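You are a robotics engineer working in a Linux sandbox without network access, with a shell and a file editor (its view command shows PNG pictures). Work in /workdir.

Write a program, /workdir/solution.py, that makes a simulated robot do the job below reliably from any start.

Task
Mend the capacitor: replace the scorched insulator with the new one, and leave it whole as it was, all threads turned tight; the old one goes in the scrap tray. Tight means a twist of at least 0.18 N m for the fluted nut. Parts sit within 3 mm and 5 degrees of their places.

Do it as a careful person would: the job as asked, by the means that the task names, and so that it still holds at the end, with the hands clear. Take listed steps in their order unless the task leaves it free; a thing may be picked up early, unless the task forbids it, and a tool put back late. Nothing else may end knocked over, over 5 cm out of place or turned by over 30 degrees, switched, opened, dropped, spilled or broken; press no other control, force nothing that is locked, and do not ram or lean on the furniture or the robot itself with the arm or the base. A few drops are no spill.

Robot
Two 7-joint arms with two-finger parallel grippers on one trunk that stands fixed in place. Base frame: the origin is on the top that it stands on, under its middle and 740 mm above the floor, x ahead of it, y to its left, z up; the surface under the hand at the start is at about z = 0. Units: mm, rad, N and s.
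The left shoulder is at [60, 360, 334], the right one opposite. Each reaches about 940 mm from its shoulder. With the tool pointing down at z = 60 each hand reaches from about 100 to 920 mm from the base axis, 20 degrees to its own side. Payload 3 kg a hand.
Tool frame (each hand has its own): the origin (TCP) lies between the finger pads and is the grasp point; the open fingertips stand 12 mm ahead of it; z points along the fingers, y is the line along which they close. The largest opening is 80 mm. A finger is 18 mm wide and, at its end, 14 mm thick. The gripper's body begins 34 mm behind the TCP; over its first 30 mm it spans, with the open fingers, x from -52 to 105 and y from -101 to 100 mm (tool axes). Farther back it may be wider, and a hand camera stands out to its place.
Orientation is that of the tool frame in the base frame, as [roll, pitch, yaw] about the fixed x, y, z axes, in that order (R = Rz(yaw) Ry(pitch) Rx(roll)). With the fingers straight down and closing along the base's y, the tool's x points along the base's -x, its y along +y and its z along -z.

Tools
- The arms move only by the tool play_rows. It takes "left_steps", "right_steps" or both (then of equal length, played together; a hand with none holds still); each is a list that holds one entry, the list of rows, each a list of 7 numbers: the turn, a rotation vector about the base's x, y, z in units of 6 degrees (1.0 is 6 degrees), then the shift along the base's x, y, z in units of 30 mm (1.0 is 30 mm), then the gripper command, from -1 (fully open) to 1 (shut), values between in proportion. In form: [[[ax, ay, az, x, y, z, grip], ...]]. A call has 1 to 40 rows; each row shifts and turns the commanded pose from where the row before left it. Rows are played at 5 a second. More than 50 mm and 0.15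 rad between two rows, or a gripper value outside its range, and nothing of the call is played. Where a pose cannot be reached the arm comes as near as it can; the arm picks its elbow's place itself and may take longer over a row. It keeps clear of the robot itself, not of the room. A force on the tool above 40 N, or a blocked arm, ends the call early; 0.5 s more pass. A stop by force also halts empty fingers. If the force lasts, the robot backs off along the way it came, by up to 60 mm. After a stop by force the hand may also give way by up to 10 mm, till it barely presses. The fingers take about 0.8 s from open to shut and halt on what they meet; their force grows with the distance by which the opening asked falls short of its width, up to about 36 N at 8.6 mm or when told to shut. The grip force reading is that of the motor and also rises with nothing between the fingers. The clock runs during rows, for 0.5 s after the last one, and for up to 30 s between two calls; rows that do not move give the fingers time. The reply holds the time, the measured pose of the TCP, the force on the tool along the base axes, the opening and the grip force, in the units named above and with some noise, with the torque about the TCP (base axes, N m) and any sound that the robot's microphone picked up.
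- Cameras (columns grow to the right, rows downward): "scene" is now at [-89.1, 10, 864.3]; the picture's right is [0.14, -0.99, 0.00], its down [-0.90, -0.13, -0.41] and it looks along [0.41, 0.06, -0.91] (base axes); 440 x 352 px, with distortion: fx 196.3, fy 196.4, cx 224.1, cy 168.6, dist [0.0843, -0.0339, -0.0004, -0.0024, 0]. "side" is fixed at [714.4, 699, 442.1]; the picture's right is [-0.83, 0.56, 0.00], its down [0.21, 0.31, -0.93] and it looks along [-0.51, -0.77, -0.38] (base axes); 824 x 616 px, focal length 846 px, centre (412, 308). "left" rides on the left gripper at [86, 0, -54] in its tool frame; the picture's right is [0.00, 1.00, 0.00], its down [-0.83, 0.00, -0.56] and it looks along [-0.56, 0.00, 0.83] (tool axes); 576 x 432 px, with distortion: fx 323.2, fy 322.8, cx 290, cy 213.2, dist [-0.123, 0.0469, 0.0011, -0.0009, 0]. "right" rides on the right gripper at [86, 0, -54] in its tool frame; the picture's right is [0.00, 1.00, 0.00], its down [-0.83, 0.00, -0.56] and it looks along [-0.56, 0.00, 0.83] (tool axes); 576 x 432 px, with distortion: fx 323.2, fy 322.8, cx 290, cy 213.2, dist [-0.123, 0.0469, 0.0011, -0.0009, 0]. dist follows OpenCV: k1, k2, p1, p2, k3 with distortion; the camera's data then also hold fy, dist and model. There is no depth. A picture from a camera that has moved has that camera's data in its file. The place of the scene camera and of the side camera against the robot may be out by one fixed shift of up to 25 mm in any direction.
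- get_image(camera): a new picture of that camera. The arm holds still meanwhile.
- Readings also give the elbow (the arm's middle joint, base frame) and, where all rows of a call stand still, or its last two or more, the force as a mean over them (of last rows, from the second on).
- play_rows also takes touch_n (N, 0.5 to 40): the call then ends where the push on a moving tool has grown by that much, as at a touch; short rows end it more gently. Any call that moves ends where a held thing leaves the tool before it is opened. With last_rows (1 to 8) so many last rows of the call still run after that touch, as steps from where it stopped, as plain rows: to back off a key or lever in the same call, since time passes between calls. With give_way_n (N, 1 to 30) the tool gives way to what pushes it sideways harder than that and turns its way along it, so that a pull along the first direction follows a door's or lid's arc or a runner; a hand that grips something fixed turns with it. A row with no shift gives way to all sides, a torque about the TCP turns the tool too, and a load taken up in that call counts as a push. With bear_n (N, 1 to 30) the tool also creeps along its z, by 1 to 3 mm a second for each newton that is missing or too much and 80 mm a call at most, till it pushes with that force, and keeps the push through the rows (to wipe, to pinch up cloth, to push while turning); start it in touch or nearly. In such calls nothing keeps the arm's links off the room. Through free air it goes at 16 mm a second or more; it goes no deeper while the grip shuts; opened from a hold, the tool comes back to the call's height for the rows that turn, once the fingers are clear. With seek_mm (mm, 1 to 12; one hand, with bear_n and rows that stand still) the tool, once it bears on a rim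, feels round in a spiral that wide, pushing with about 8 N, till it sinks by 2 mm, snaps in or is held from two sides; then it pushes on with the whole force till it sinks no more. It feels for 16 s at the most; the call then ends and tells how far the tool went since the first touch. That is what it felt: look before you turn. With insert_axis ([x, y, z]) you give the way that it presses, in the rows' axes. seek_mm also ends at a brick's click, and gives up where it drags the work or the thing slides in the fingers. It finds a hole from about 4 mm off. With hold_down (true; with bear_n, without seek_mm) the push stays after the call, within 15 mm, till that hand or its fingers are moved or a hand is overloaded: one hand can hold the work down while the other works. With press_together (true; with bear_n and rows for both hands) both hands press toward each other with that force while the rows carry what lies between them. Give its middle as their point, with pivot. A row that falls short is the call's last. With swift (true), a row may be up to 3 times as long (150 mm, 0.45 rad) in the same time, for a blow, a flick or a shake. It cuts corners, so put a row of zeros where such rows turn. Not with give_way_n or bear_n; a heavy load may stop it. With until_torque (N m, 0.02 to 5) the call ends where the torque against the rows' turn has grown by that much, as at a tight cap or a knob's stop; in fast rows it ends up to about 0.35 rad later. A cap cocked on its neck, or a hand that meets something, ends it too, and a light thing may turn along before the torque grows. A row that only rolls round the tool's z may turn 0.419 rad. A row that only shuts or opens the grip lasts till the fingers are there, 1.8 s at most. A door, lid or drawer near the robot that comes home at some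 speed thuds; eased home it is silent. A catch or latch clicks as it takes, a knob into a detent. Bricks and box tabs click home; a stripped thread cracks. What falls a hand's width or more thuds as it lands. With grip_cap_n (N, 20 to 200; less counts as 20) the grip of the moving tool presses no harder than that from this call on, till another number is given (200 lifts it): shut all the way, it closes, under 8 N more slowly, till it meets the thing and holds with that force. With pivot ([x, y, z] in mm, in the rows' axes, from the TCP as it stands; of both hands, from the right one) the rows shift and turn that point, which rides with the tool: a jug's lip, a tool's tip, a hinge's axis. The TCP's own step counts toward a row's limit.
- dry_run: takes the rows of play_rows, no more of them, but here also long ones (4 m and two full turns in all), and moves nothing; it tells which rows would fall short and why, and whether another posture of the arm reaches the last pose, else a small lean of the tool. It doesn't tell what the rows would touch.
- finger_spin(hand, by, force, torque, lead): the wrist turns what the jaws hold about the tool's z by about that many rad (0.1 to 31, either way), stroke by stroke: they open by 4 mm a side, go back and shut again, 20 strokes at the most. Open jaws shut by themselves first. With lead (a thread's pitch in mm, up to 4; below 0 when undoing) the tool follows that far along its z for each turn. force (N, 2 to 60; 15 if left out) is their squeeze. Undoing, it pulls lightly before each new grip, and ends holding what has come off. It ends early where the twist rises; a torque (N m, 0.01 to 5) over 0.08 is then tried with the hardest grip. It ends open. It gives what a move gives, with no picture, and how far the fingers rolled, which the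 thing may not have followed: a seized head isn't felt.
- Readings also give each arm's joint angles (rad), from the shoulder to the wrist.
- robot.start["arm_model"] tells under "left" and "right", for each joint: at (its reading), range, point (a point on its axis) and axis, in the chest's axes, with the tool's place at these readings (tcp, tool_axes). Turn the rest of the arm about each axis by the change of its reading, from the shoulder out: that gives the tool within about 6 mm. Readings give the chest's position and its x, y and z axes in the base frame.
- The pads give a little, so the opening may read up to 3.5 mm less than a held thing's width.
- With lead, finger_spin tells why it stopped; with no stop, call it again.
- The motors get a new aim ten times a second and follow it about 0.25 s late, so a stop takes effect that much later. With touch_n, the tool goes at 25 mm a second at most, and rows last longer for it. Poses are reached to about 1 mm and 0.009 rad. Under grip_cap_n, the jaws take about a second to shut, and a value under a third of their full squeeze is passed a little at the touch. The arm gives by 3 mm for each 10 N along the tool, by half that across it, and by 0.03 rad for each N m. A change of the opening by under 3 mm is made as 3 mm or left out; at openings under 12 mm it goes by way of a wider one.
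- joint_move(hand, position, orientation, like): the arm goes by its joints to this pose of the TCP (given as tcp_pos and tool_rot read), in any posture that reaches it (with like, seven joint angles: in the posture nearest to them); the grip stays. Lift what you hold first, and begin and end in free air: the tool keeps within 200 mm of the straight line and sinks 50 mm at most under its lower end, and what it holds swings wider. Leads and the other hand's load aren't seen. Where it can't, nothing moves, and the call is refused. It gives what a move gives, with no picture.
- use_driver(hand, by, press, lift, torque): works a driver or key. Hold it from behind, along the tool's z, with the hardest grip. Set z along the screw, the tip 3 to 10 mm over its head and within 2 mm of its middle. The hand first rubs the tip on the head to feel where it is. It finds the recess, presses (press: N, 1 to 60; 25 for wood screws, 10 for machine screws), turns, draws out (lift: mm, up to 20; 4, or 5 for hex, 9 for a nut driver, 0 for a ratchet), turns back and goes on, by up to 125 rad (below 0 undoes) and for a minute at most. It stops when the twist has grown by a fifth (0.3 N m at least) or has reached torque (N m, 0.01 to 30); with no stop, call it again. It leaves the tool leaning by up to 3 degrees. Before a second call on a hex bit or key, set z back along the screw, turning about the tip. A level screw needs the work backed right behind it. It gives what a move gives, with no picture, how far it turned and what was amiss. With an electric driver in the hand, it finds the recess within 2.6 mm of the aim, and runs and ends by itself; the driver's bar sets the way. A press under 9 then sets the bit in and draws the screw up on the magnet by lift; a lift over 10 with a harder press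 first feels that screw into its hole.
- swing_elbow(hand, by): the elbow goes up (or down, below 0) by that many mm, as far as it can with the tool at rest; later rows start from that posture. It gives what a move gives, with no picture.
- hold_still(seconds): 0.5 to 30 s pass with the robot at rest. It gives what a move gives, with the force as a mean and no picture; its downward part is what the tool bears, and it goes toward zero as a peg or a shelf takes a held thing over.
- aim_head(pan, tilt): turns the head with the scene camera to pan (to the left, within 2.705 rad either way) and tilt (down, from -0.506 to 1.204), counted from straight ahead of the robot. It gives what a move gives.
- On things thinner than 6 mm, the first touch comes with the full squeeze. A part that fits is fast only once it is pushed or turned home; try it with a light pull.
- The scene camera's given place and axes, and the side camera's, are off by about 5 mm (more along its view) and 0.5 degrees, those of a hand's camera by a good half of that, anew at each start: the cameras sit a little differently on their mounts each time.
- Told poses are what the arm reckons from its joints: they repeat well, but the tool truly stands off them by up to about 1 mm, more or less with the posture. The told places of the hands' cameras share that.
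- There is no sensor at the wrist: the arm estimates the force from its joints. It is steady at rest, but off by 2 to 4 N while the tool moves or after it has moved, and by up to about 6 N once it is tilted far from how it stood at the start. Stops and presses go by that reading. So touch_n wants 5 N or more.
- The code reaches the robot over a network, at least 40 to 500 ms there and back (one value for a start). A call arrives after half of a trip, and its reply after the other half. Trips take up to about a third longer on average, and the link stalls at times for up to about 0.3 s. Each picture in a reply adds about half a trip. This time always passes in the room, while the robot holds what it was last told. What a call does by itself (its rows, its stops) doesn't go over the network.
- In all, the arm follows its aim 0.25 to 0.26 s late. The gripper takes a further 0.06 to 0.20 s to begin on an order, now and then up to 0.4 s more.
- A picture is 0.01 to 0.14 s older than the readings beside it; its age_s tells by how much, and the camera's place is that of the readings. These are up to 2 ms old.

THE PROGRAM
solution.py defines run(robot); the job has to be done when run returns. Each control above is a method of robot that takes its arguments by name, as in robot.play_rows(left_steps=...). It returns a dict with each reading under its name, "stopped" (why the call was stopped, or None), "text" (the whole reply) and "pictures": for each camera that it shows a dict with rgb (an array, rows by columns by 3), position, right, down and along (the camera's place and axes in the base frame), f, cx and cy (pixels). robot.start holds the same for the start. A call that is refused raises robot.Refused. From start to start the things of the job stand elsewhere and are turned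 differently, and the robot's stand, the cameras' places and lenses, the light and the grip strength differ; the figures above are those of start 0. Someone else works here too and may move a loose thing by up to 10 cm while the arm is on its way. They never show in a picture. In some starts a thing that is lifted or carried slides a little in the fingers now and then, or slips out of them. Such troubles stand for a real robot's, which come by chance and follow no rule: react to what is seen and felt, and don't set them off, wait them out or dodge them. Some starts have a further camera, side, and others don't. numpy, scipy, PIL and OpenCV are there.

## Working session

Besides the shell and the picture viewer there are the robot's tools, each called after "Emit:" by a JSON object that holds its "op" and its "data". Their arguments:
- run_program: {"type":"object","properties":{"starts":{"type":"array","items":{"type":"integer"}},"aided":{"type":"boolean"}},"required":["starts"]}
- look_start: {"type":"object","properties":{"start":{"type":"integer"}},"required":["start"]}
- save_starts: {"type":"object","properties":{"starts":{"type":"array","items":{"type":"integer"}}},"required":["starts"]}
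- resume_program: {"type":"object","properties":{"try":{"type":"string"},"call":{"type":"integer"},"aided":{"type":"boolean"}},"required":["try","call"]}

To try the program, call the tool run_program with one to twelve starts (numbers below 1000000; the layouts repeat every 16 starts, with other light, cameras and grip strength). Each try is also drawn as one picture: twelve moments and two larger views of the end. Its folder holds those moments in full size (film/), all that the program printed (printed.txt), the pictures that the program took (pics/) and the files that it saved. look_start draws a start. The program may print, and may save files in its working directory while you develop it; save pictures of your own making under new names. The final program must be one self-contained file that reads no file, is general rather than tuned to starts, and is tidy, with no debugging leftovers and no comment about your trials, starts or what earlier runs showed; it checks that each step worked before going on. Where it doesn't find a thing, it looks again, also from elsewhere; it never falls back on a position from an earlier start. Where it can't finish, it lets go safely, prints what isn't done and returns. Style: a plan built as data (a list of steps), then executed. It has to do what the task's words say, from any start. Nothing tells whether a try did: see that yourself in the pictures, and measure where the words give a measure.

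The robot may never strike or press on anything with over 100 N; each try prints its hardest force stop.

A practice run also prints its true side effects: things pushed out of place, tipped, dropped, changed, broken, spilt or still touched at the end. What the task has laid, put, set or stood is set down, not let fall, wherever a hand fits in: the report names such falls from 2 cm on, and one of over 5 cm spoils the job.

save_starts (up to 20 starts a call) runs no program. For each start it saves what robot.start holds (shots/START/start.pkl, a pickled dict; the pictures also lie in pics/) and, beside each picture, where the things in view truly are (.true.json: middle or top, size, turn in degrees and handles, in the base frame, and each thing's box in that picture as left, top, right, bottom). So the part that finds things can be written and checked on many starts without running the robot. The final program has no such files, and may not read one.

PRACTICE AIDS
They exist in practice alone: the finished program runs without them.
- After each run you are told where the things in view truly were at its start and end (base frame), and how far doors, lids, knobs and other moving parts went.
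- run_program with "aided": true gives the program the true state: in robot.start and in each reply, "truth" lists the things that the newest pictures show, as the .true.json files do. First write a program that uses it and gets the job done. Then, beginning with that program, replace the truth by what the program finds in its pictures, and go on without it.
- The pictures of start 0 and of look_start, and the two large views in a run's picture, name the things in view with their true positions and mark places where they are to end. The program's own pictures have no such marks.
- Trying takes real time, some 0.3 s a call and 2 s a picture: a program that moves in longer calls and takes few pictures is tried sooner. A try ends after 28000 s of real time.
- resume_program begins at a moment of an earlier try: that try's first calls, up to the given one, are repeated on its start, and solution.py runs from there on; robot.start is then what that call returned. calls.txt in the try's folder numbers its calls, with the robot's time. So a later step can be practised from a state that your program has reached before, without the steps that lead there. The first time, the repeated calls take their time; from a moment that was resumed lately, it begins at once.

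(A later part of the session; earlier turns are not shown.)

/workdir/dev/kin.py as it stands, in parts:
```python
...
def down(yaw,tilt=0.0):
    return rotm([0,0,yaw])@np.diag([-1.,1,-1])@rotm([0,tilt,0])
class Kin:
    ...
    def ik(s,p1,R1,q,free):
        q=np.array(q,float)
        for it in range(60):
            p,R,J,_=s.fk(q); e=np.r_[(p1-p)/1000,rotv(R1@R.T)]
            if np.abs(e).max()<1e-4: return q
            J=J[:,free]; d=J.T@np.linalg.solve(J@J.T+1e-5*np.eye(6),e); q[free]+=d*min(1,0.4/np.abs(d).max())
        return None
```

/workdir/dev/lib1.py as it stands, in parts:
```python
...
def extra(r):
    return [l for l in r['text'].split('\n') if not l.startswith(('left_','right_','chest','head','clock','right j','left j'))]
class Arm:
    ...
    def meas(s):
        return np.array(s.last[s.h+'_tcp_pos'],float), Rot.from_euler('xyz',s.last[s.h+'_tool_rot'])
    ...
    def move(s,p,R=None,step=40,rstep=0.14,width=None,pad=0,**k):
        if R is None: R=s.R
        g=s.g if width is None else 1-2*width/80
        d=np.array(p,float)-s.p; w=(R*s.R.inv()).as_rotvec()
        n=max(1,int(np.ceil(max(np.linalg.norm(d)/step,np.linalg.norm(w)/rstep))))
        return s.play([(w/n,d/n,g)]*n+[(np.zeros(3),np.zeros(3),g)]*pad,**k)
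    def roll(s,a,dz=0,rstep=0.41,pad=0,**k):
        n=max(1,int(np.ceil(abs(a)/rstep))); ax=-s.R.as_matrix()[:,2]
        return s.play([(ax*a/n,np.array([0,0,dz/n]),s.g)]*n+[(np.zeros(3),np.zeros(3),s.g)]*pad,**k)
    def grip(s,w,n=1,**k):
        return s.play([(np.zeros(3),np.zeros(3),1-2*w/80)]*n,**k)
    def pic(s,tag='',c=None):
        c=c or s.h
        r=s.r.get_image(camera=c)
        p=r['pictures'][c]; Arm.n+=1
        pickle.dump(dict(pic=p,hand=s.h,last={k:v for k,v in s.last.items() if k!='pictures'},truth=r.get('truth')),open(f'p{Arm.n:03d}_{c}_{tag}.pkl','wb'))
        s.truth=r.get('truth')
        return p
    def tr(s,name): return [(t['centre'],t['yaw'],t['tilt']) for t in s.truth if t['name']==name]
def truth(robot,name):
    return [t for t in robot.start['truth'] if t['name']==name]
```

```bash
cd /workdir; cat runs/007*/printed.txt | sed "s/ the commanded pose now.*//; s/'stops so far[^']*'//; s/(right hand): the force on the tool//" | cut -c1-230 | tail -n +2 | head -75
```

```text
left     t382 [251.0, 699.6, 419.5] e [ 1.  -0.4 -0.5] [-1 -1  2] F [1.1, -2.0, 0.7] T [-0.01, 0.25, -0.15] w 80.0 0.1 q7 0.185 []
jm       t385 [301.5, 157.6, 160.2] e [ 0.1 -0.1  0.2] [ 1  5 -3] F [0.7, -0.3, 0.8] T [0.27, -0.06, 0.32] w 75.2 0.0 q7 -0.916 []
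    [ 1.13  0.31  0.    2.14 -0.    0.69 -0.93] [1.087, 0.309, 0.045, 2.14, -0.014, 0.693, -0.916] dt 7.399999999999977
jm       t393 [201.9, -71.3, 160.2] e [-0.1 -0.3  0.2] [ 1 -6 -2] F [-1.0, 1.2, 1.8] T [0.02, 0.09, 0.13] w 78.0 0.0 q7 -0.635 []
    [ 1.11 -0.34  0.    2.96 -0.    0.52 -0.63] [1.089, -0.344, 0.03, 2.967, 0.012, 0.517, -0.635] dt 2.400000000000034
mid      t395 [202.1, -71.0, 100.2] e [0.1 0.  0.2] [-3 -4 -2] F [0.8, 0.9, 1.3] T [0.1, 0.22, 0.19] w 78.0 0.0 q7 -0.625 []
at       t398 [201.8, -71.2, 33.0] e [-0.2 -0.2 -0. ] [-1 -4 -2] F [-1.0, -0.4, 1.5] T [0.14, -0.17, 0.23] w 78.0 0.0 q7 -0.546 []
lift     t402 [201.4, -70.4, 140.7] e [-0.6  0.6  0.7] [-1 -4  0] F [1.1, -1.8, -0.5] T [0.53, 0.1, 0.01] w 53.2 36.3 q7 -0.627 []
[([202.0, -71.0, 132.0], -80.0, 0)]
jm       t405 [204.7, 106.3, 150.1] e [0.2 0.6 0.1] [ 1  2 -3] F [-0.7, -1.1, 0.0] T [0.25, -0.11, 0.11] w 53.2 35.7 q7 -0.792 []
    [ 1.27  0.13  0.    2.44 -0.    0.57 -0.79] [1.265, 0.134, 0.003, 2.44, 0.002, 0.569, -0.792] dt 2.5
[([205.0, 106.0, 141.0], -62.0, 0)]
above    t408 [301.7, 157.5, 112.4] e [ 0.3 -0.2  0.4] [ 1  2 -5] F [-0.9, 0.1, 1.6] T [0.26, -0.14, 0.18] w 53.2 35.9 q7 -0.935 []
[([302.0, 157.0, 104.0], -62.0, 0)] [([301.0, 158.0, 46.0], -62.0, 0)]
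down     t415 [301.7, 158.4, 59.3] e [0. 0. 0.] [0 0 0] F [-0.4, -0.2, 1.1] T [0.2, -0.2, 0.18] w 53.2 35.8 q7 -0.949 [, "stopped in row 29  changed by as much as was asked;
[([302.0, 158.0, 51.0], -62.0, 0)]
[([302.0, 158.0, 51.0], -62.0, 0)] [([301.0, 158.0, 46.0], -62.0, 0)]
jm       t425 [518.9, -380.9, 160.7] e [-0.5 -0.6  0.7] [-2  0  1] F [0.0, 0.9, 0.6] T [-0.01, -0.1, 0.13] w 60.0 0.0 q7 -0.047 []
    [-0.04  0.04  0.    2.53 -0.    0.57 -0.04] [0.026, 0.04, -0.072, 2.534, 0.003, 0.567, -0.047] dt 3.2000000000000455
mid      t427 [519.7, -380.4, 100.2] e [ 0.3 -0.1  0.2] [-2  0  1] F [-0.2, -0.4, 0.6] T [0.22, -0.05, 0.22] w 60.0 0.1 q7 -0.042 []
at       t430 [519.5, -380.5, 12.9] e [ 0.1 -0.2 -0.1] [-2  0  1] F [-0.6, -0.4, 1.9] T [0.25, 0.05, 0.13] w 60.0 0.1 q7 -0.044 []
lift     t435 [518.8, -380.2, 139.9] e [-0.6  0.1 -0.1] [-2  0  1] F [-0.5, 0.1, -1.8] T [0.21, -0.15, 0.06] w 39.2 35.5 q7 -0.044 []
[([519.0, -380.0, 145.0], 180.0, 0)]
jm       t439 [204.5, 105.5, 149.9] e [ 0.  -0.2 -0.1] [-1 -2  1] F [-2.1, -0.2, 0.1] T [0.13, -0.1, 0.16] w 39.2 35.9 q7 -0.789 []
    [ 1.27  0.13  0.    2.44 -0.    0.57 -0.79] [1.267, 0.133, 0.003, 2.442, -0.003, 0.569, -0.789] dt 4.0
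[([204.0, 106.0, 156.0], -62.0, 0)]
above    t441 [302.4, 156.4, 112.2] e [ 0.4 -0.2  0.2] [-2  0 -1] F [-0.4, -0.1, -1.9] T [0.23, -0.06, 0.25] w 39.2 36.1 q7 -0.934 []
[([302.0, 156.0, 118.0], -62.0, 0)] [([301.0, 158.0, 46.0], -62.0, 0)]
down     t448 [302.4, 157.1, 66.0] e [0. 0. 0.] [0 0 0] F [0.7, 2.5, 1.6] T [-0.04, 0.2, 0.15] w 39.2 35.8 q7 -0.946 [, "stopped in row 25  changed by as much as was asked;
[([302.0, 157.0, 72.0], -62.0, 0)]
[([302.0, 157.0, 72.0], -62.0, 0)] [([301.0, 158.0, 46.0], -62.0, 0)]
jm       t457 [520.7, -260.3, 160.1] e [ 0.1 -0.3  0.1] [ 4 -2 -2] F [0.0, 1.2, 2.5] T [0.06, 0.11, 0.06] w 48.4 0.1 q7 0.208 []
    [ 0.21  0.07  0.    2.49 -0.    0.58  0.21] [0.23, 0.07, -0.017, 2.496, 0.007, 0.574, 0.208] dt 2.599999999999966
mid      t459 [520.2, -259.9, 99.4] e [-0.4  0.1 -0.6] [2 0 2] F [-0.3, 0.6, -0.3] T [0.16, 0.04, 0.28] w 48.4 0.0 q7 0.202 []
at       t463 [520.4, -259.8, 15.8] e [-0.2  0.2 -0.2] [ 2 -2  2] F [0.1, -0.5, 2.3] T [0.22, -0.01, 0.26] w 48.4 0.2 q7 0.197 []
lift     t467 [520.2, -260.1, 141.5] e [-0.4 -0.1  1.5] [ 2 -2  2] F [-0.5, -0.7, -1.1] T [0.26, -0.08, 0.16] w 27.6 35.8 q7 0.206 []
[([521.0, -260.0, 130.0], -180.0, 0)]
jm       t470 [204.5, 105.9, 149.9] e [ 0.   0.2 -0.1] [-1  1 -3] F [0.1, 1.2, 1.4] T [0.1, -0.07, 0.16] w 27.6 35.7 q7 -0.789 []
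    [ 1.27  0.13  0.    2.44 -0.    0.57 -0.79] [1.258, 0.133, 0.012, 2.442, -0.002, 0.567, -0.789] dt 3.5
[([205.0, 106.0, 139.0], -62.0, 0)]
above    t473 [302.8, 158.6, 112.3] e [0.3 0.3 0.3] [ 0 -1 -1] F [-0.9, -0.4, -0.1] T [0.17, -0.18, 0.31] w 27.6 35.5 q7 -0.951 []
[([302.0, 159.0, 101.0], -62.0, 0)] [([301.0, 158.0, 46.0], -62.0, 0)]
down     t476 [302.2, 158.6, 106.8] e [0. 0. 0.] [0 0 0] F [0.0, 0.0, 0.3] T [-0.06, 0.07, 0.25] w 27.6 35.7 q7 -0.949 [, "stopped in row 6  changed by as much as was asked;
[([302.0, 159.0, 96.0], -62.0, 0)]
[([302.0, 157.0, 64.0], -62.0, 0)] [([301.0, 158.0, 46.0], -62.0, 0)]
jm       t484 [419.9, -300.2, 120.0] e [-0.1 -0.2  0. ] [0 0 3] F [-1.6, -1.6, 0.1] T [0.44, -0.09, 0.26] w 45.2 0.1 q7 -0.833 []
    [ 0.17 -0.07  0.    2.84 -0.    0.37 -0.83] [0.175, -0.068, -0.01, 2.838, -0.005, 0.372, -0.833] dt 2.6999999999999886
lift     t492 [419.5, -299.9, 140.9] e [-0.5  0.1  0.9] [-3  0  4] F [-2.9, -1.2, -0.3] T [0.35, -0.15, 0.09] w 24.0 36.0 q7 -0.833 []
jm       t497 [324.8, 113.6, 139.9] e [-0.2 -0.  -0.1] [-3  0 -4] F [0.8, -0.9, 1.9] T [0.27, 0.13, 0.11] w 24.0 35.8 q7 -2.838 []
    [ 1.06  0.28  0.    2.25 -0.    0.61 -2.84] [1.072, 0.283, -0.01, 2.25, 0.005, 0.613, -2.838] dt 4.300000000000011
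[([420.0, -361.0, 7.0], -131.0, 0), ([325.0, 114.0, 104.0], 26.0, 0)]
down     t502 [324.9, 113.2, 92.0] e [0. 0. 0.] [0 0 0] F [0.4, 0.8, 1.6] T [0.08, 0.09, 0.12] w 24.0 35.5 q7 -2.841 [, "stopped in row 15  changed by as much as was asked;
[([420.0, -361.0, 7.0], -131.0, 0), ([325.0, 113.0, 83.0], 27.0, 0)]
roll     t509 [325.1, 113.4, 91.2] e [0.2 0.2 1.2] [ 1  1 -5] F [-1.1, 1.0, 3.0] T [0.06, -0.09, 0.24] w 24.0 35.9 q7 0.745 []
roll     t518 [324.7, 113.5, 89.0] e [-0.2  0.3 -0.1] [ 2  1 -2] F [1.0, 0.4, 1.0] T [0.11, 0.23, 0.18] w 24.4 36.5 q7 0.728 []
roll     t527 [324.8, 113.4, 88.3] e [-0.1  0.2  0.2] [4 4 0] F [0.3, -2.3, 1.2] T [0.3, 0.16, 0.1] w 24.8 36.3 q7 0.728 []
roll     t536 [325.0, 113.5, 87.3] e [0.1 0.3 0.1] [ 2  2 -5] F [-0.7, 1.4, 0.4] T [-0.06, 0.0, 0.06] w 24.0 35.4 q7 0.726 []
roll     t545 [325.0, 113.4, 86.5] e [0.1 0.2 0.3] [ 1  3 -7] F [-1.2, 0.7, 2.2] T [-0.03, -0.02, 0.07] w 24.8 36.1 q7 0.724 []
roll     t554 [325.1, 113.3, 85.1] e [ 0.2  0.1 -0.2] [4 6 2] F [1.0, -0.6, 0.9] T [0.27, 0.02, 0.16] w 24.8 36.0 q7 0.716 []
roll     t565 [324.8, 113.4, 83.8] e [-0.1  0.2 -0.5] [ 3  3 -4] F [-0.9, -1.2, 0.9] T [0.4, -0.01, 0.18] w 24.4 35.8 q7 0.719 []
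roll     t576 [325.1, 113.2, 83.4] e [0. 0. 0.] [0 0 0] F [-0.2, 0.8, 1.3] T [0.14, -0.06, 0.25] w 24.8 36.2 q7 -0.876 [, 'stopped in row 16 (right hand): the torque grew by the amount asked; the commanded pose is now the measured
[([420.0, -361.0, 7.0], -131.0, 0), ([325.0, 113.0, 77.0], 97.0, 0)]
more     t579 [325.1, 113.2, 83.4] e [0. 0. 0.] [0 0 5] F [-0.5, 1.4, 1.6] T [0.19, -0.11, 0.25] w 24.8 36.1 q7 -0.862 []
more     t580 [325.1, 113.2, 83.4] e [0. 0. 0.] [ 0 -1  7] F [-0.8, 0.6, 2.1] T [0.17, -0.19, 0.21] w 24.8 36.2 q7 -0.845 []
more     t582 [325.1, 113.2, 83.4] e [0. 0. 0.] [ 0 -1  5] F [-1.1, 0.5, 1.9] T [0.15, -0.19, 0.4] w 24.8 35.8 q7 -0.826 []
more     t584 [325.1, 113.2, 83.4] e [0. 0. 0.] [0 0 7] F [-1.2, -0.1, 2.3] T [0.28, -0.19, 0.35] w 24.8 36.0 q7 -0.808 []
more     t585 [325.1, 113.2, 83.4] e [0. 0. 0.] [1 0 5] F [-1.2, 0.5, 2.9] T [0.14, -0.11, 0.39] w 24.8 35.7 q7 -0.789 []
more     t587 [325.1, 113.2, 83.4] e [0. 0. 0.] [1 0 7] F [-1.2, 0.2, 2.8] T [0.13, -0.18, 0.19] w 24.8 36.1 q7 -0.773 []
open     t589 [325.1, 113.2, 83.4] e [0. 0. 0.] [1 0 7] F [-1.0, 0.2, 2.5] T [0.14, -0.17, 0.19] w 35.6 0.0 q7 -0.773 []
[([420.0, -361.0, 7.0], -131.0, 0), ([325.0, 113.0, 77.0], 90.0, 0)]
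jm       t596 [419.9, -361.0, 120.6] e [-0.1 -0.3  0.6] [ 3 -3  7] F [0.7, 0.1, 1.2] T [0.16, 0.38, 0.09] w 44.8 0.1 q7 -1.011 []
    [-0.   -0.08  0.    2.85 -0.    0.37 -1.  ] [0.042, -0.084, -0.047, 2.855, -0.002, 0.367, -1.011] dt 3.5
lift     t604 [419.5, -361.0, 140.5] e [-0.5 -0.3  0.5] [ 3 -3 -1] F [0.6, 0.8, -0.2] T [0.09, -0.04, 0.09] w 24.4 35.9 q7 -0.998 []
jm       t608 [277.4, 202.4, 140.0] e [-0.4  0.6  0. ] [-1 -5 -4] F [0.4, -0.6, -0.4] T [0.28, 0.07, 0.09] w 24.4 36.3 q7 -2.663 []
    [ 1.2   0.42  0.    2.02 -0.    0.7  -2.7 ] [1.147, 0.422, 0.056, 2.023, -0.044, 0.696, -2.663] dt 3.8999999999999773
```

```bash
cd /workdir; awk '$2>560 && $2<612' runs/007_start0/calls.txt | tr '\n' ';'; cat dev/lib1.py > solution.py; cat >> solution.py <<'E'
def run(robot):
    a=Arm(robot,'right')
    def st(tag):
        r=a.last; p,R=a.meas()
        print(tag,'z',p[2],'yaw %.3f'%r['right_tool_rot'][2],'e %d'%((R*a.R.inv()).as_rotvec()[2]*1e3),'Tz',r['right_torque'][2],'F',r['right_ft_force'],'w',r['right_width'],[x[:110] for x in extra(r) if 'so far' not in x], [(t['centre'][2],t['yaw']) for t in r.get('truth',[]) if t['name']=='fluted nut' and t['centre'][2]>20])
    a.grip(36); a.roll(1.8); st('back')
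    for i in range(6):
        a.roll(-0.05,pad=2); st('free')
    a.grip(0); st('shut')
    for i in range(30):
        a.roll(-0.1,pad=2); st('turn %d'%i)
        if i%3==2: a.pic(); print(a.tr('fluted nut'),a.tr('capacitor chassis'))
E
```

```text
306 564.9 s play_rows;307 566.2 s play_rows;308 569.1 s play_rows;309 570.5 s play_rows;310 576.5 s play_rows;311 576.8 s get_image;312 578.7 s play_rows;313 580.4 s play_rows;314 582.1 s play_rows;315 583.7 s play_rows;316 585.4 s play_rows;317 587.0 s play_rows;318 588.7 s play_rows;319 590.6 s play_rows;320 591.0 s get_image;321 592.5 s play_rows;322 596.0 s joint_move;323 599.0 s play_rows;324 601.0 s play_rows;325 603.7 s play_rows;326 604.1 s get_image;327 607.6 s joint_move;328 609.1 s play_rows;329 609.5 s get_image;330 611.7 s play_rows;
```

Emit:
{"op": "resume_program", "data": {"try": "007_start0", "call": 318, "aided": true}}

```text
start 0: the program ran to its end; ended at 655 s after 49 calls; force stops 0; side effects: hc nut1 is still touched; picture: runs/008_start0/film.png
truly, at the start (base frame, mm): capacitor chassis middle [302.0, 158.0, 46.0], turned -61.0 degrees; stand-off middle [278.0, 202.0, 28.0], turned -61.0 degrees; stand-off middle [326.0, 114.0, 28.0], turned -61.0 degrees; lower plate middle [302.0, 158.0, 45.0], turned -61.0 degrees; new insulator middle [202.0, -71.0, 25.0], turned -80.0 degrees; terminal plate middle [302.0, 158.0, 72.0], turned -61.0 degrees; clamp bridge middle [302.0, 158.0, 64.0], turned -61.0 degrees; fluted nut middle [278.0, 202.0, 76.0], turned -61.0 degrees; fluted nut middle [326.0, 114.0, 76.0], turned -61.0 degrees; scorched insulator middle [302.0, 158.0, 50.0], turned -61.0 degrees; scrap top [357.0, -118.0, 4.0], turned -91.0 degrees;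 leaflet middle [570.0, 94.0, 133.0], turned -85.0 degrees; plate rest middle [240.0, 400.0, 11.0], turned -90.0 degrees; scrap tray middle [357.0, -118.0, 18.0], turned -91.0 degrees
truly, at the end (base frame, mm): capacitor chassis middle [301.0, 158.0, 46.0], turned -62.0 degrees; stand-off middle [278.0, 202.0, 28.0], turned -62.0 degrees; stand-off middle [325.0, 113.0, 28.0], turned -62.0 degrees; lower plate middle [302.0, 158.0, 45.0], turned -62.0 degrees; new insulator middle [302.0, 158.0, 51.0], turned -62.0 degrees; terminal plate middle [302.0, 157.0, 72.0], turned -62.0 degrees; clamp bridge middle [522.0, -260.0, 5.0], turned -167.0 degrees; fluted nut middle [420.0, -361.0, 7.0], turned -131.0 degrees; fluted nut middle [325.0, 113.0, 76.0], turned 173.0 degrees; scorched insulator middle [357.0, -117.0, 7.0], turned -89.0 degrees; scrap top [360.0, -118.0, 4.0], turned -90.0 degrees; insulator rest middle [202.0, -71.0, 11.0], turned -80.0 degrees; leaflet middle [570.0, 94.0, 133.0], turned -85.0 degrees; scrap tray middle [360.0, -118.0, 18.0], turned -90.0 degrees; plate rest middle [240.0, 400.0, 11.0], turned -90.0 degrees
)]
turn 9 z 83.8 yaw -2.862 e -2 Tz 0.16 F [2.4, 2.4, 0.0] w 24.8 [] [(77.0, -73.0)]
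turn 10 z 83.8 yaw -2.963 e -3 Tz 0.06 F [3.9, 1.9, 0.3] w 24.8 [] [(77.0, -79.0)]
turn 11 z 83.8 yaw -3.067 e -7 Tz 0.16 F [5.1, 1.4, 0.3] w 24.8 [] [(77.0, -85.0)]
[([420.0, -361.0, 7.0], -131.0, 0), ([325.0, 114.0, 77.0], -85.0, 0)] [([302.0, 158.0, 46.0], -62.0, 0)]
turn 12 z 83.8 yaw 3.119 e -4 Tz 0.15 F [3.4, 2.6, 0.7] w 24.8 [] [(77.0, -90.0)]
turn 13 z 83.8 yaw 3.023 e 0 Tz 0.12 F [1.8, -0.6, 1.2] w 24.8 [] [(77.0, -96.0)]
turn 14 z 83.7 yaw 2.923 e 0 Tz 0.17 F [-0.4, -0.2, 1.1] w 24.8 [] [(77.0, -101.0)]
[([420.0, -361.0, 7.0], -131.0, 0), ([325.0, 113.0, 77.0], -101.0, 0)] [([302.0, 158.0, 46.0], -62.0, 0)]
turn 15 z 83.7 yaw 2.819 e -4 Tz 0.19 F [-0.4, 1.1, 1.0] w 24.8 [] [(77.0, -107.0)]
turn 16 z 83.7 yaw 2.721 e -2 Tz 0.09 F [0.1, -0.7, 0.0] w 24.8 [] [(77.0, -113.0)]
turn 17 z 83.7 yaw 2.625 e 1 Tz 0.26 F [-0.3, -1.1, 0.1] w 24.8 [] [(77.0, -118.0)]
[([420.0, -361.0, 7.0], -131.0, 0), ([325.0, 113.0, 77.0], -118.0, 0)] [([302.0, 158.0, 46.0], -62.0, 0)]
turn 18 z 83.6 yaw 2.524 e 0 Tz 0.16 F [-0.5, -1.4, 0.1] w 24.8 [] [(77.0, -124.0)]
turn 19 z 83.6 yaw 2.423 e 0 Tz 0.1 F [-0.6, -2.4, 2.0] w 24.8 [] [(77.0, -130.0)]
turn 20 z 83.6 yaw 2.319 e -4 Tz -0.05 F [-0.7, -1.6, 0.8] w 24.8 [] [(77.0, -136.0)]
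[([420.0, -361.0, 7.0], -131.0, 0), ([325.0, 114.0, 77.0], -136.0, 0)] [([302.0, 158.0, 46.0], -62.0, 0)]
turn 21 z 83.6 yaw 2.224 e 0 Tz 0.13 F [-0.1, -2.5, 1.4] w 24.8 [] [(77.0, -141.0)]
turn 22 z 83.5 yaw 2.121 e -2 Tz 0.18 F [0.6, -1.4, 1.1] w 24.8 [] [(77.0, -147.0)]
turn 23 z 83.5 yaw 2.020 e -3 Tz 0.1 F [0.5, -2.4, 0.7] w 24.8 [] [(76.0, -153.0)]
[([420.0, -361.0, 7.0], -131.0, 0), ([325.0, 114.0, 76.0], -153.0, 0)] [([302.0, 158.0, 46.0], -62.0, 0)]
turn 24 z 83.8 yaw 1.920 e -3 Tz 0.15 F [-1.9, -3.3, 0.9] w 24.8 [] [(76.0, -159.0)]
turn 25 z 83.7 yaw 1.824 e 0 Tz 0.17 F [-1.7, -2.8, 2.0] w 24.8 [] [(76.0, -164.0)]
turn 26 z 83.7 yaw 1.719 e -4 Tz 0.28 F [-0.6, -3.2, 0.6] w 24.8 [] [(76.0, -170.0)]
[([420.0, -361.0, 7.0], -131.0, 0), ([325.0, 114.0, 76.0], -170.0, 0)] [([302.0, 158.0, 46.0], -62.0, 0)]
turn 27 z 83.7 yaw 1.620 e -3 Tz 0.11 F [-0.8, -3.9, 1.8] w 24.8 [] [(76.0, -176.0)]
turn 28 z 83.7 yaw 1.522 e -1 Tz 0.18 F [0.0, -3.8, 0.8] w 24.8 [] [(76.0, 179.0)]
turn 29 z 83.7 yaw 1.419 e -4 Tz 0.19 F [0.1, -4.9, 1.9] w 24.8 [] [(76.0, 173.0)]
[([420.0, -361.0, 7.0], -131.0, 0), ([325.0, 113.0, 76.0], 173.0, 0)] [([301.0, 158.0, 46.0], -62.0, 0)]
```

```bash
cd /workdir; cat runs/008*/printed.txt | cut -c1-200
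```

```text
back z 84.4 yaw -1.551 e 8 Tz 0.27 F [0.9, -2.0, 0.6] w 35.6 [] [(77.0, -15.0)]
free z 84.2 yaw -1.611 e -1 Tz 0.19 F [0.7, -0.9, 0.8] w 35.6 [] [(77.0, -15.0)]
free z 84.3 yaw -1.658 e 1 Tz 0.25 F [0.1, -0.6, 0.8] w 35.6 [] [(77.0, -15.0)]
free z 84.4 yaw -1.711 e -1 Tz 0.08 F [0.2, -0.9, 1.4] w 35.6 [] [(77.0, -15.0)]
free z 84.4 yaw -1.761 e -1 Tz 0.07 F [1.0, -0.8, 1.3] w 35.6 [] [(77.0, -15.0)]
free z 84.4 yaw -1.810 e 0 Tz 0.15 F [1.0, -0.4, 1.3] w 35.6 [] [(77.0, -15.0)]
free z 84.4 yaw -1.859 e 0 Tz 0.24 F [0.8, -0.1, 1.7] w 35.6 [] [(77.0, -15.0)]
shut z 84.5 yaw -1.859 e 0 Tz 0.26 F [1.0, -0.3, 2.0] w 24.8 [] [(77.0, -15.0)]
turn 0 z 84.4 yaw -1.958 e 1 Tz 0.19 F [-0.7, -0.1, 2.0] w 24.8 [] [(77.0, -21.0)]
turn 1 z 84.4 yaw -2.062 e -2 Tz 0.02 F [0.2, -0.7, 1.6] w 24.8 [] [(77.0, -27.0)]
turn 2 z 84.4 yaw -2.165 e -5 Tz 0.23 F [0.4, 1.1, 1.0] w 24.8 [] [(77.0, -33.0)]
[([420.0, -361.0, 7.0], -131.0, 0), ([325.0, 113.0, 77.0], -33.0, 0)] [([302.0, 158.0, 46.0], -62.0, 0)]
turn 3 z 84.4 yaw -2.260 e 0 Tz 0.05 F [0.0, 0.2, 1.3] w 24.8 [] [(77.0, -38.0)]
turn 4 z 84.3 yaw -2.363 e -3 Tz 0.21 F [0.4, 0.0, 0.8] w 24.8 [] [(77.0, -44.0)]
turn 5 z 84.3 yaw -2.464 e -4 Tz 0.04 F [0.3, 1.0, 0.8] w 24.8 [] [(77.0, -50.0)]
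[([420.0, -361.0, 7.0], -131.0, 0), ([325.0, 113.0, 77.0], -50.0, 0)] [([302.0, 158.0, 46.0], -62.0, 0)]
turn 6 z 83.9 yaw -2.562 e -2 Tz 0.24 F [0.1, 0.3, 1.0] w 24.8 [] [(77.0, -56.0)]
turn 7 z 83.9 yaw -2.665 e -5 Tz 0.13 F [1.9, 1.1, 1.5] w 24.8 [] [(77.0, -62.0)]
turn 8 z 83.9 yaw -2.763 e -3 Tz 0.2 F [3.9, 1.6, 1.0] w 24.8 [] [(77.0, -67.0)]
[([420.0, -361.0, 7.0], -131.0, 0), ([325.0, 113.0, 77.0], -67.0, 0)] [([302.0, 158.0, 46.0], -62.0, 0)]
turn 9 z 83.8 yaw -2.862 e -2 Tz 0.16 F [2.4, 2.4, 0.0] w 24.8 [] [(77.0, -73.0)]
turn 10 z 83.8 yaw -2.963 e -3 Tz 0.06 F [3.9, 1.9, 0.3] w 24.8 [] [(77.0, -79.0)]
turn 11 z 83.8 yaw -3.067 e -7 Tz 0.16 F [5.1, 1.4, 0.3] w 24.8 [] [(77.0, -85.0)]
[([420.0, -361.0, 7.0], -131.0, 0), ([325.0, 114.0, 77.0], -85.0, 0)] [([302.0, 158.0, 46.0], -62.0, 0)]
turn 12 z 83.8 yaw 3.119 e -4 Tz 0.15 F [3.4, 2.6, 0.7] w 24.8 [] [(77.0, -90.0)]
turn 13 z 83.8 yaw 3.023 e 0 Tz 0.12 F [1.8, -0.6, 1.2] w 24.8 [] [(77.0, -96.0)]
turn 14 z 83.7 yaw 2.923 e 0 Tz 0.17 F [-0.4, -0.2, 1.1] w 24.8 [] [(77.0, -101.0)]
[([420.0, -361.0, 7.0], -131.0, 0), ([325.0, 113.0, 77.0], -101.0, 0)] [([302.0, 158.0, 46.0], -62.0, 0)]
turn 15 z 83.7 yaw 2.819 e -4 Tz 0.19 F [-0.4, 1.1, 1.0] w 24.8 [] [(77.0, -107.0)]
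turn 16 z 83.7 yaw 2.721 e -2 Tz 0.09 F [0.1, -0.7, 0.0] w 24.8 [] [(77.0, -113.0)]
turn 17 z 83.7 yaw 2.625 e 1 Tz 0.26 F [-0.3, -1.1, 0.1] w 24.8 [] [(77.0, -118.0)]
[([420.0, -361.0, 7.0], -131.0, 0), ([325.0, 113.0, 77.0], -118.0, 0)] [([302.0, 158.0, 46.0], -62.0, 0)]
turn 18 z 83.6 yaw 2.524 e 0 Tz 0.16 F [-0.5, -1.4, 0.1] w 24.8 [] [(77.0, -124.0)]
turn 19 z 83.6 yaw 2.423 e 0 Tz 0.1 F [-0.6, -2.4, 2.0] w 24.8 [] [(77.0, -130.0)]
turn 20 z 83.6 yaw 2.319 e -4 Tz -0.05 F [-0.7, -1.6, 0.8] w 24.8 [] [(77.0, -136.0)]
[([420.0, -361.0, 7.0], -131.0, 0), ([325.0, 114.0, 77.0], -136.0, 0)] [([302.0, 158.0, 46.0], -62.0, 0)]
turn 21 z 83.6 yaw 2.224 e 0 Tz 0.13 F [-0.1, -2.5, 1.4] w 24.8 [] [(77.0, -141.0)]
turn 22 z 83.5 yaw 2.121 e -2 Tz 0.18 F [0.6, -1.4, 1.1] w 24.8 [] [(77.0, -147.0)]
turn 23 z 83.5 yaw 2.020 e -3 Tz 0.1 F [0.5, -2.4, 0.7] w 24.8 [] [(76.0, -153.0)]
[([420.0, -361.0, 7.0], -131.0, 0), ([325.0, 114.0, 76.0], -153.0, 0)] [([302.0, 158.0, 46.0], -62.0, 0)]
turn 24 z 83.8 yaw 1.920 e -3 Tz 0.15 F [-1.9, -3.3, 0.9] w 24.8 [] [(76.0, -159.0)]
turn 25 z 83.7 yaw 1.824 e 0 Tz 0.17 F [-1.7, -2.8, 2.0] w 24.8 [] [(76.0, -164.0)]
turn 26 z 83.7 yaw 1.719 e -4 Tz 0.28 F [-0.6, -3.2, 0.6] w 24.8 [] [(76.0, -170.0)]
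[([420.0, -361.0, 7.0], -131.0, 0), ([325.0, 114.0, 76.0], -170.0, 0)] [([302.0, 158.0, 46.0], -62.0, 0)]
turn 27 z 83.7 yaw 1.620 e -3 Tz 0.11 F [-0.8, -3.9, 1.8] w 24.8 [] [(76.0, -176.0)]
turn 28 z 83.7 yaw 1.522 e -1 Tz 0.18 F [0.0, -3.8, 0.8] w 24.8 [] [(76.0, 179.0)]
turn 29 z 83.7 yaw 1.419 e -4 Tz 0.19 F [0.1, -4.9, 1.9] w 24.8 [] [(76.0, 173.0)]
[([420.0, -361.0, 7.0], -131.0, 0), ([325.0, 113.0, 76.0], 173.0, 0)] [([301.0, 158.0, 46.0], -62.0, 0)]
```

View /workdir/runs/008_start0/film.png

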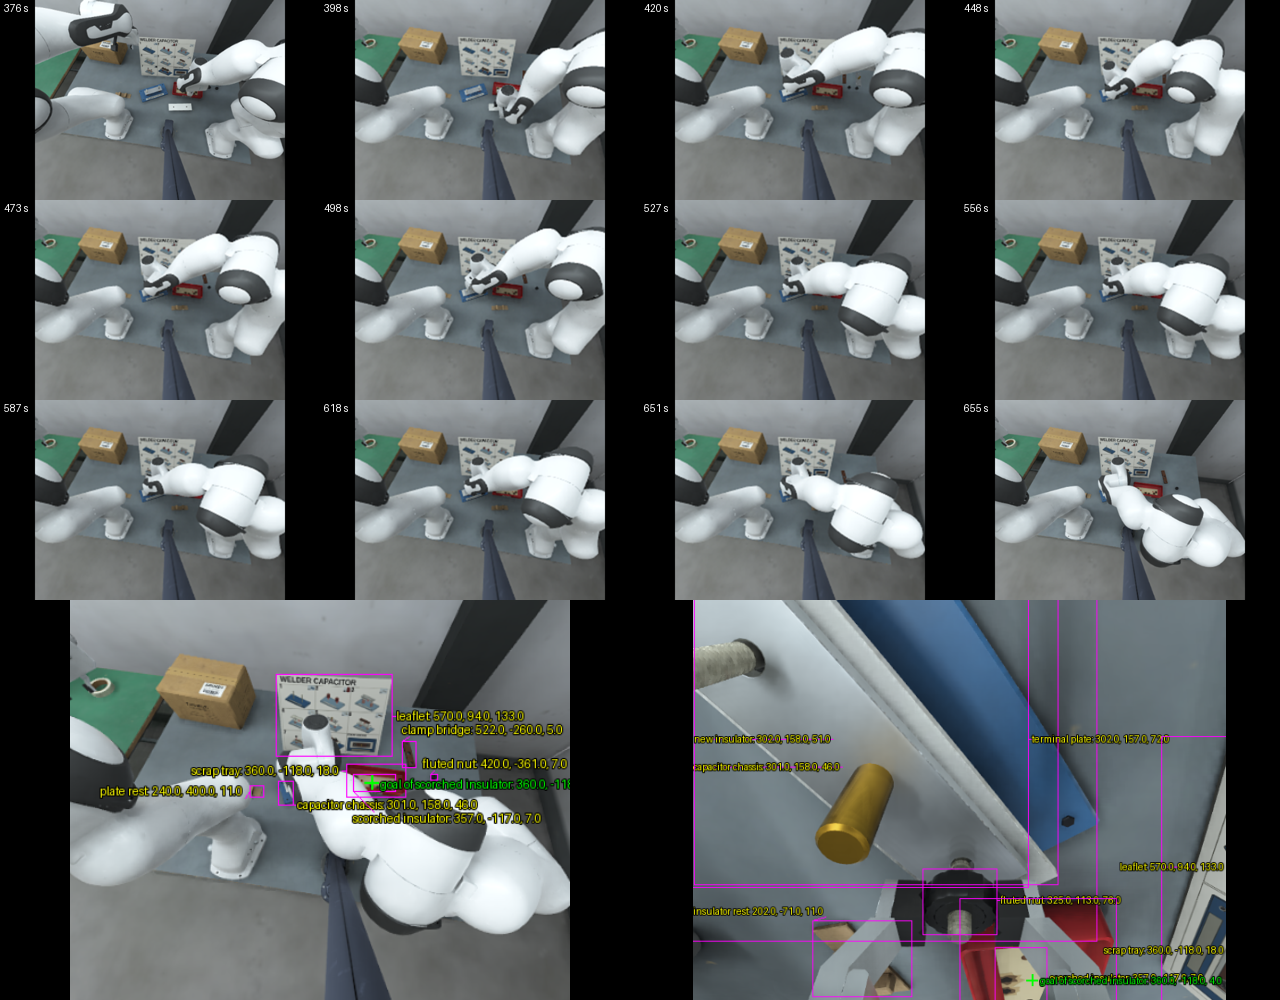

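```bash
cd /workdir; ls runs/008_start0 runs/008_start0/film | tr '\n' ' '; awk 'NR%20==0' runs/008_start0/calls.txt | tr '\n' ';'; echo; awk 'NR%20==0' runs/007_start0/calls.txt | tr '\n' ';'; echo; awk '$2>455 && $2<512' runs/007_start0/calls.txt | tr '\n' ';'; ls runs/007_start0/*.pkl | xargs -n1 basename | tr '\n' ' '
```

```text
runs/008_start0: calls.txt film film.png p001_right_.pkl p002_right_.pkl p003_right_.pkl p004_right_.pkl p005_right_.pkl p006_right_.pkl p007_right_.pkl p008_right_.pkl p009_right_.pkl p010_right_.pkl pics printed.txt solution.py  runs/008_start0/film: 00_376s.png 01_398s.png 02_420s.png 03_448s.png 04_473s.png 05_498s.png 06_527s.png 07_556s.png 08_587s.png 09_618s.png 10_651s.png 11_655s.png 20 42.0 s play_rows;40 82.1 s play_rows;60 120.7 s play_rows;80 156.7 s play_rows;100 193.0 s play_rows;120 232.3 s play_rows;140 271.0 s play_rows;160 305.1 s play_rows;180 334.3 s play_rows;200 366.8 s get_image;220 402.4 s play_rows;240 435.3 s get_image;260 469.9 s joint_move;280 503.2 s get_image;300 549.7 s play_rows;320 594.5 s play_rows;340 621.4 s play_rows;360 646.4 s play_rows;
20 42.0 s play_rows;40 82.1 s play_rows;60 120.7 s play_rows;80 156.7 s play_rows;100 193.0 s play_rows;120 232.3 s play_rows;140 271.0 s play_rows;160 305.1 s play_rows;180 334.3 s play_rows;200 366.8 s get_image;220 402.4 s play_rows;240 435.3 s get_image;260 470.2 s joint_move;280 503.0 s get_image;300 549.4 s play_rows;320 591.0 s get_image;340 633.8 s play_rows;
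252 457.2 s joint_move;253 457.6 s get_image;254 459.3 s play_rows;255 459.7 s get_image;256 462.6 s play_rows;257 464.0 s play_rows;258 466.7 s play_rows;259 467.1 s get_image;260 470.2 s joint_move;261 470.6 s get_image;262 472.9 s play_rows;263 473.3 s get_image;264 475.6 s play_rows;265 475.9 s get_image;266 477.4 s play_rows;267 478.4 s play_rows;268 478.8 s get_image;269 480.2 s play_rows;270 481.8 s play_rows;271 484.5 s joint_move;272 487.6 s play_rows;273 489.6 s play_rows;274 492.3 s play_rows;275 492.7 s get_image;276 496.6 s joint_move;277 498.1 s play_rows;278 498.5 s get_image;279 502.5 s play_rows;280 503.0 s get_image;281 504.2 s play_rows;282 508.8 s play_rows;283 510.1 s play_rows;p001_right_bare.pkl p002_right_bare.pkl p003_right_over.pkl p004_right_over.pkl p005_right_held.pkl p006_right_side.pkl p007_right_above.pkl p008_right_down.pkl p009_right_placed.pkl p010_right_over.pkl p011_right_over.pkl p012_right_held.pkl p013_right_side.pkl p014_right_above.pkl p015_right_down.pkl p016_right_placed.pkl p017_right_over.pkl p018_right_over.pkl p019_right_held.pkl p020_right_side.pkl p021_right_above.pkl p022_right_down.pkl p023_right_placed.pkl p024_right_held.pkl p025_right_above.pkl p026_right_down.pkl p027_right_tight.pkl p028_right_done.pkl p029_right_held.pkl p030_right_above.pkl p031_right_down.pkl p032_right_tight.pkl p033_right_done.pkl 
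```

```bash
cd /workdir; cat dev/lib1.py > solution.py; sed -n '/^def rotm/,/^def rotv/p;/^class Kin/,$p' dev/kin.py >> solution.py; cat >> solution.py <<'E'
def run(robot):
    a=Arm(robot,'right'); K=Kin(robot.start['arm_model']['right'],np.array([0,0,334.]))
    def jm(p,y):
        p=np.array(p,float); az=np.arctan2(p[1]+360,p[0]-60); R=down(y)
        q=K.ik(p,R.as_matrix(),[az,0.3,0,2.3,0,0.54,az-y],[0,1,3,4,5,6])
        a.last=robot.joint_move(hand='right',position=list(map(float,p)),orientation=list(map(float,R.as_euler('xyz'))),like=list(map(float,q)))
        a.p,a.R=p,R
    L=Arm(robot,'left'); L.move([250,700,420],down(1.0))
    c=truth(robot,'capacitor chassis')[0]; C=np.array(c['centre'])[:2]; yaw=np.radians(c['yaw'])
    mode={302:0,161:1,275:2}[int(C[0])]
    N=C+50*np.array([np.cos(yaw),np.sin(yaw)])
    def st(tag):
        r=a.last; p,R=a.meas()
        print(tag,'t%.0f'%r['clock'],'z',p[2],'yaw %.1f'%np.degrees(r['right_tool_rot'][2]),'e %d'%((R*a.R.inv()).as_rotvec()[2]*1e3),'Tz',r['right_torque'][2],'F',r['right_ft_force'],'w',r['right_width'],[x[:150] for x in extra(r) if 'so far' not in x], [(t['centre'][2],t['yaw']) for t in r.get('truth',[]) if t['name']=='fluted nut' and np.hypot(*(N-t['centre'][:2]))<20], [t['yaw'] for t in r['truth'] if t['name']=='capacitor chassis'])
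    a.grip(38); jm([*N,150],1.5); a.pic(); a.move([*N,82.5],step=10); a.grip(0); st('shut')
    if mode==0:
        for i in range(10): a.roll(0.04,pad=2); st('undo')
        a.roll(0.4,pad=2); st('undo')
        for i in range(8): a.roll(-0.1,pad=2); st('do')
        for i in range(30): a.roll(-0.04,pad=2); st('do')
    if mode==1:
        a.roll(1.0); st('undo')
        for tq in (0.3,0.3,0.5,0.8,1.5):
            a.last=robot.finger_spin(hand='right',by=2.0,force=30,torque=tq,lead=1.25); st('spin %.1f'%tq)
    if mode==2:
        for tq,rs in ((0.35,0.03),(0.35,0.1),(0.45,0.05),(0.45,0.2),(0.45,0.41)):
            a.roll(1.5); st('undo')
            a.roll(-2.2 if rs>0.05 else -0.9,rstep=rs,until_torque=tq) ; st('do %.2f %.2f'%(tq,rs))
            if not a.last['stopped']: a.roll(-1.1,rstep=rs,until_torque=tq); st('do')
            a.last=robot.hold_still(seconds=0.5); st('hold')
    a.grip(38); st('open'); a.move([*N,120]); a.pic(); st('end')
E
```

```text
(no output)
```

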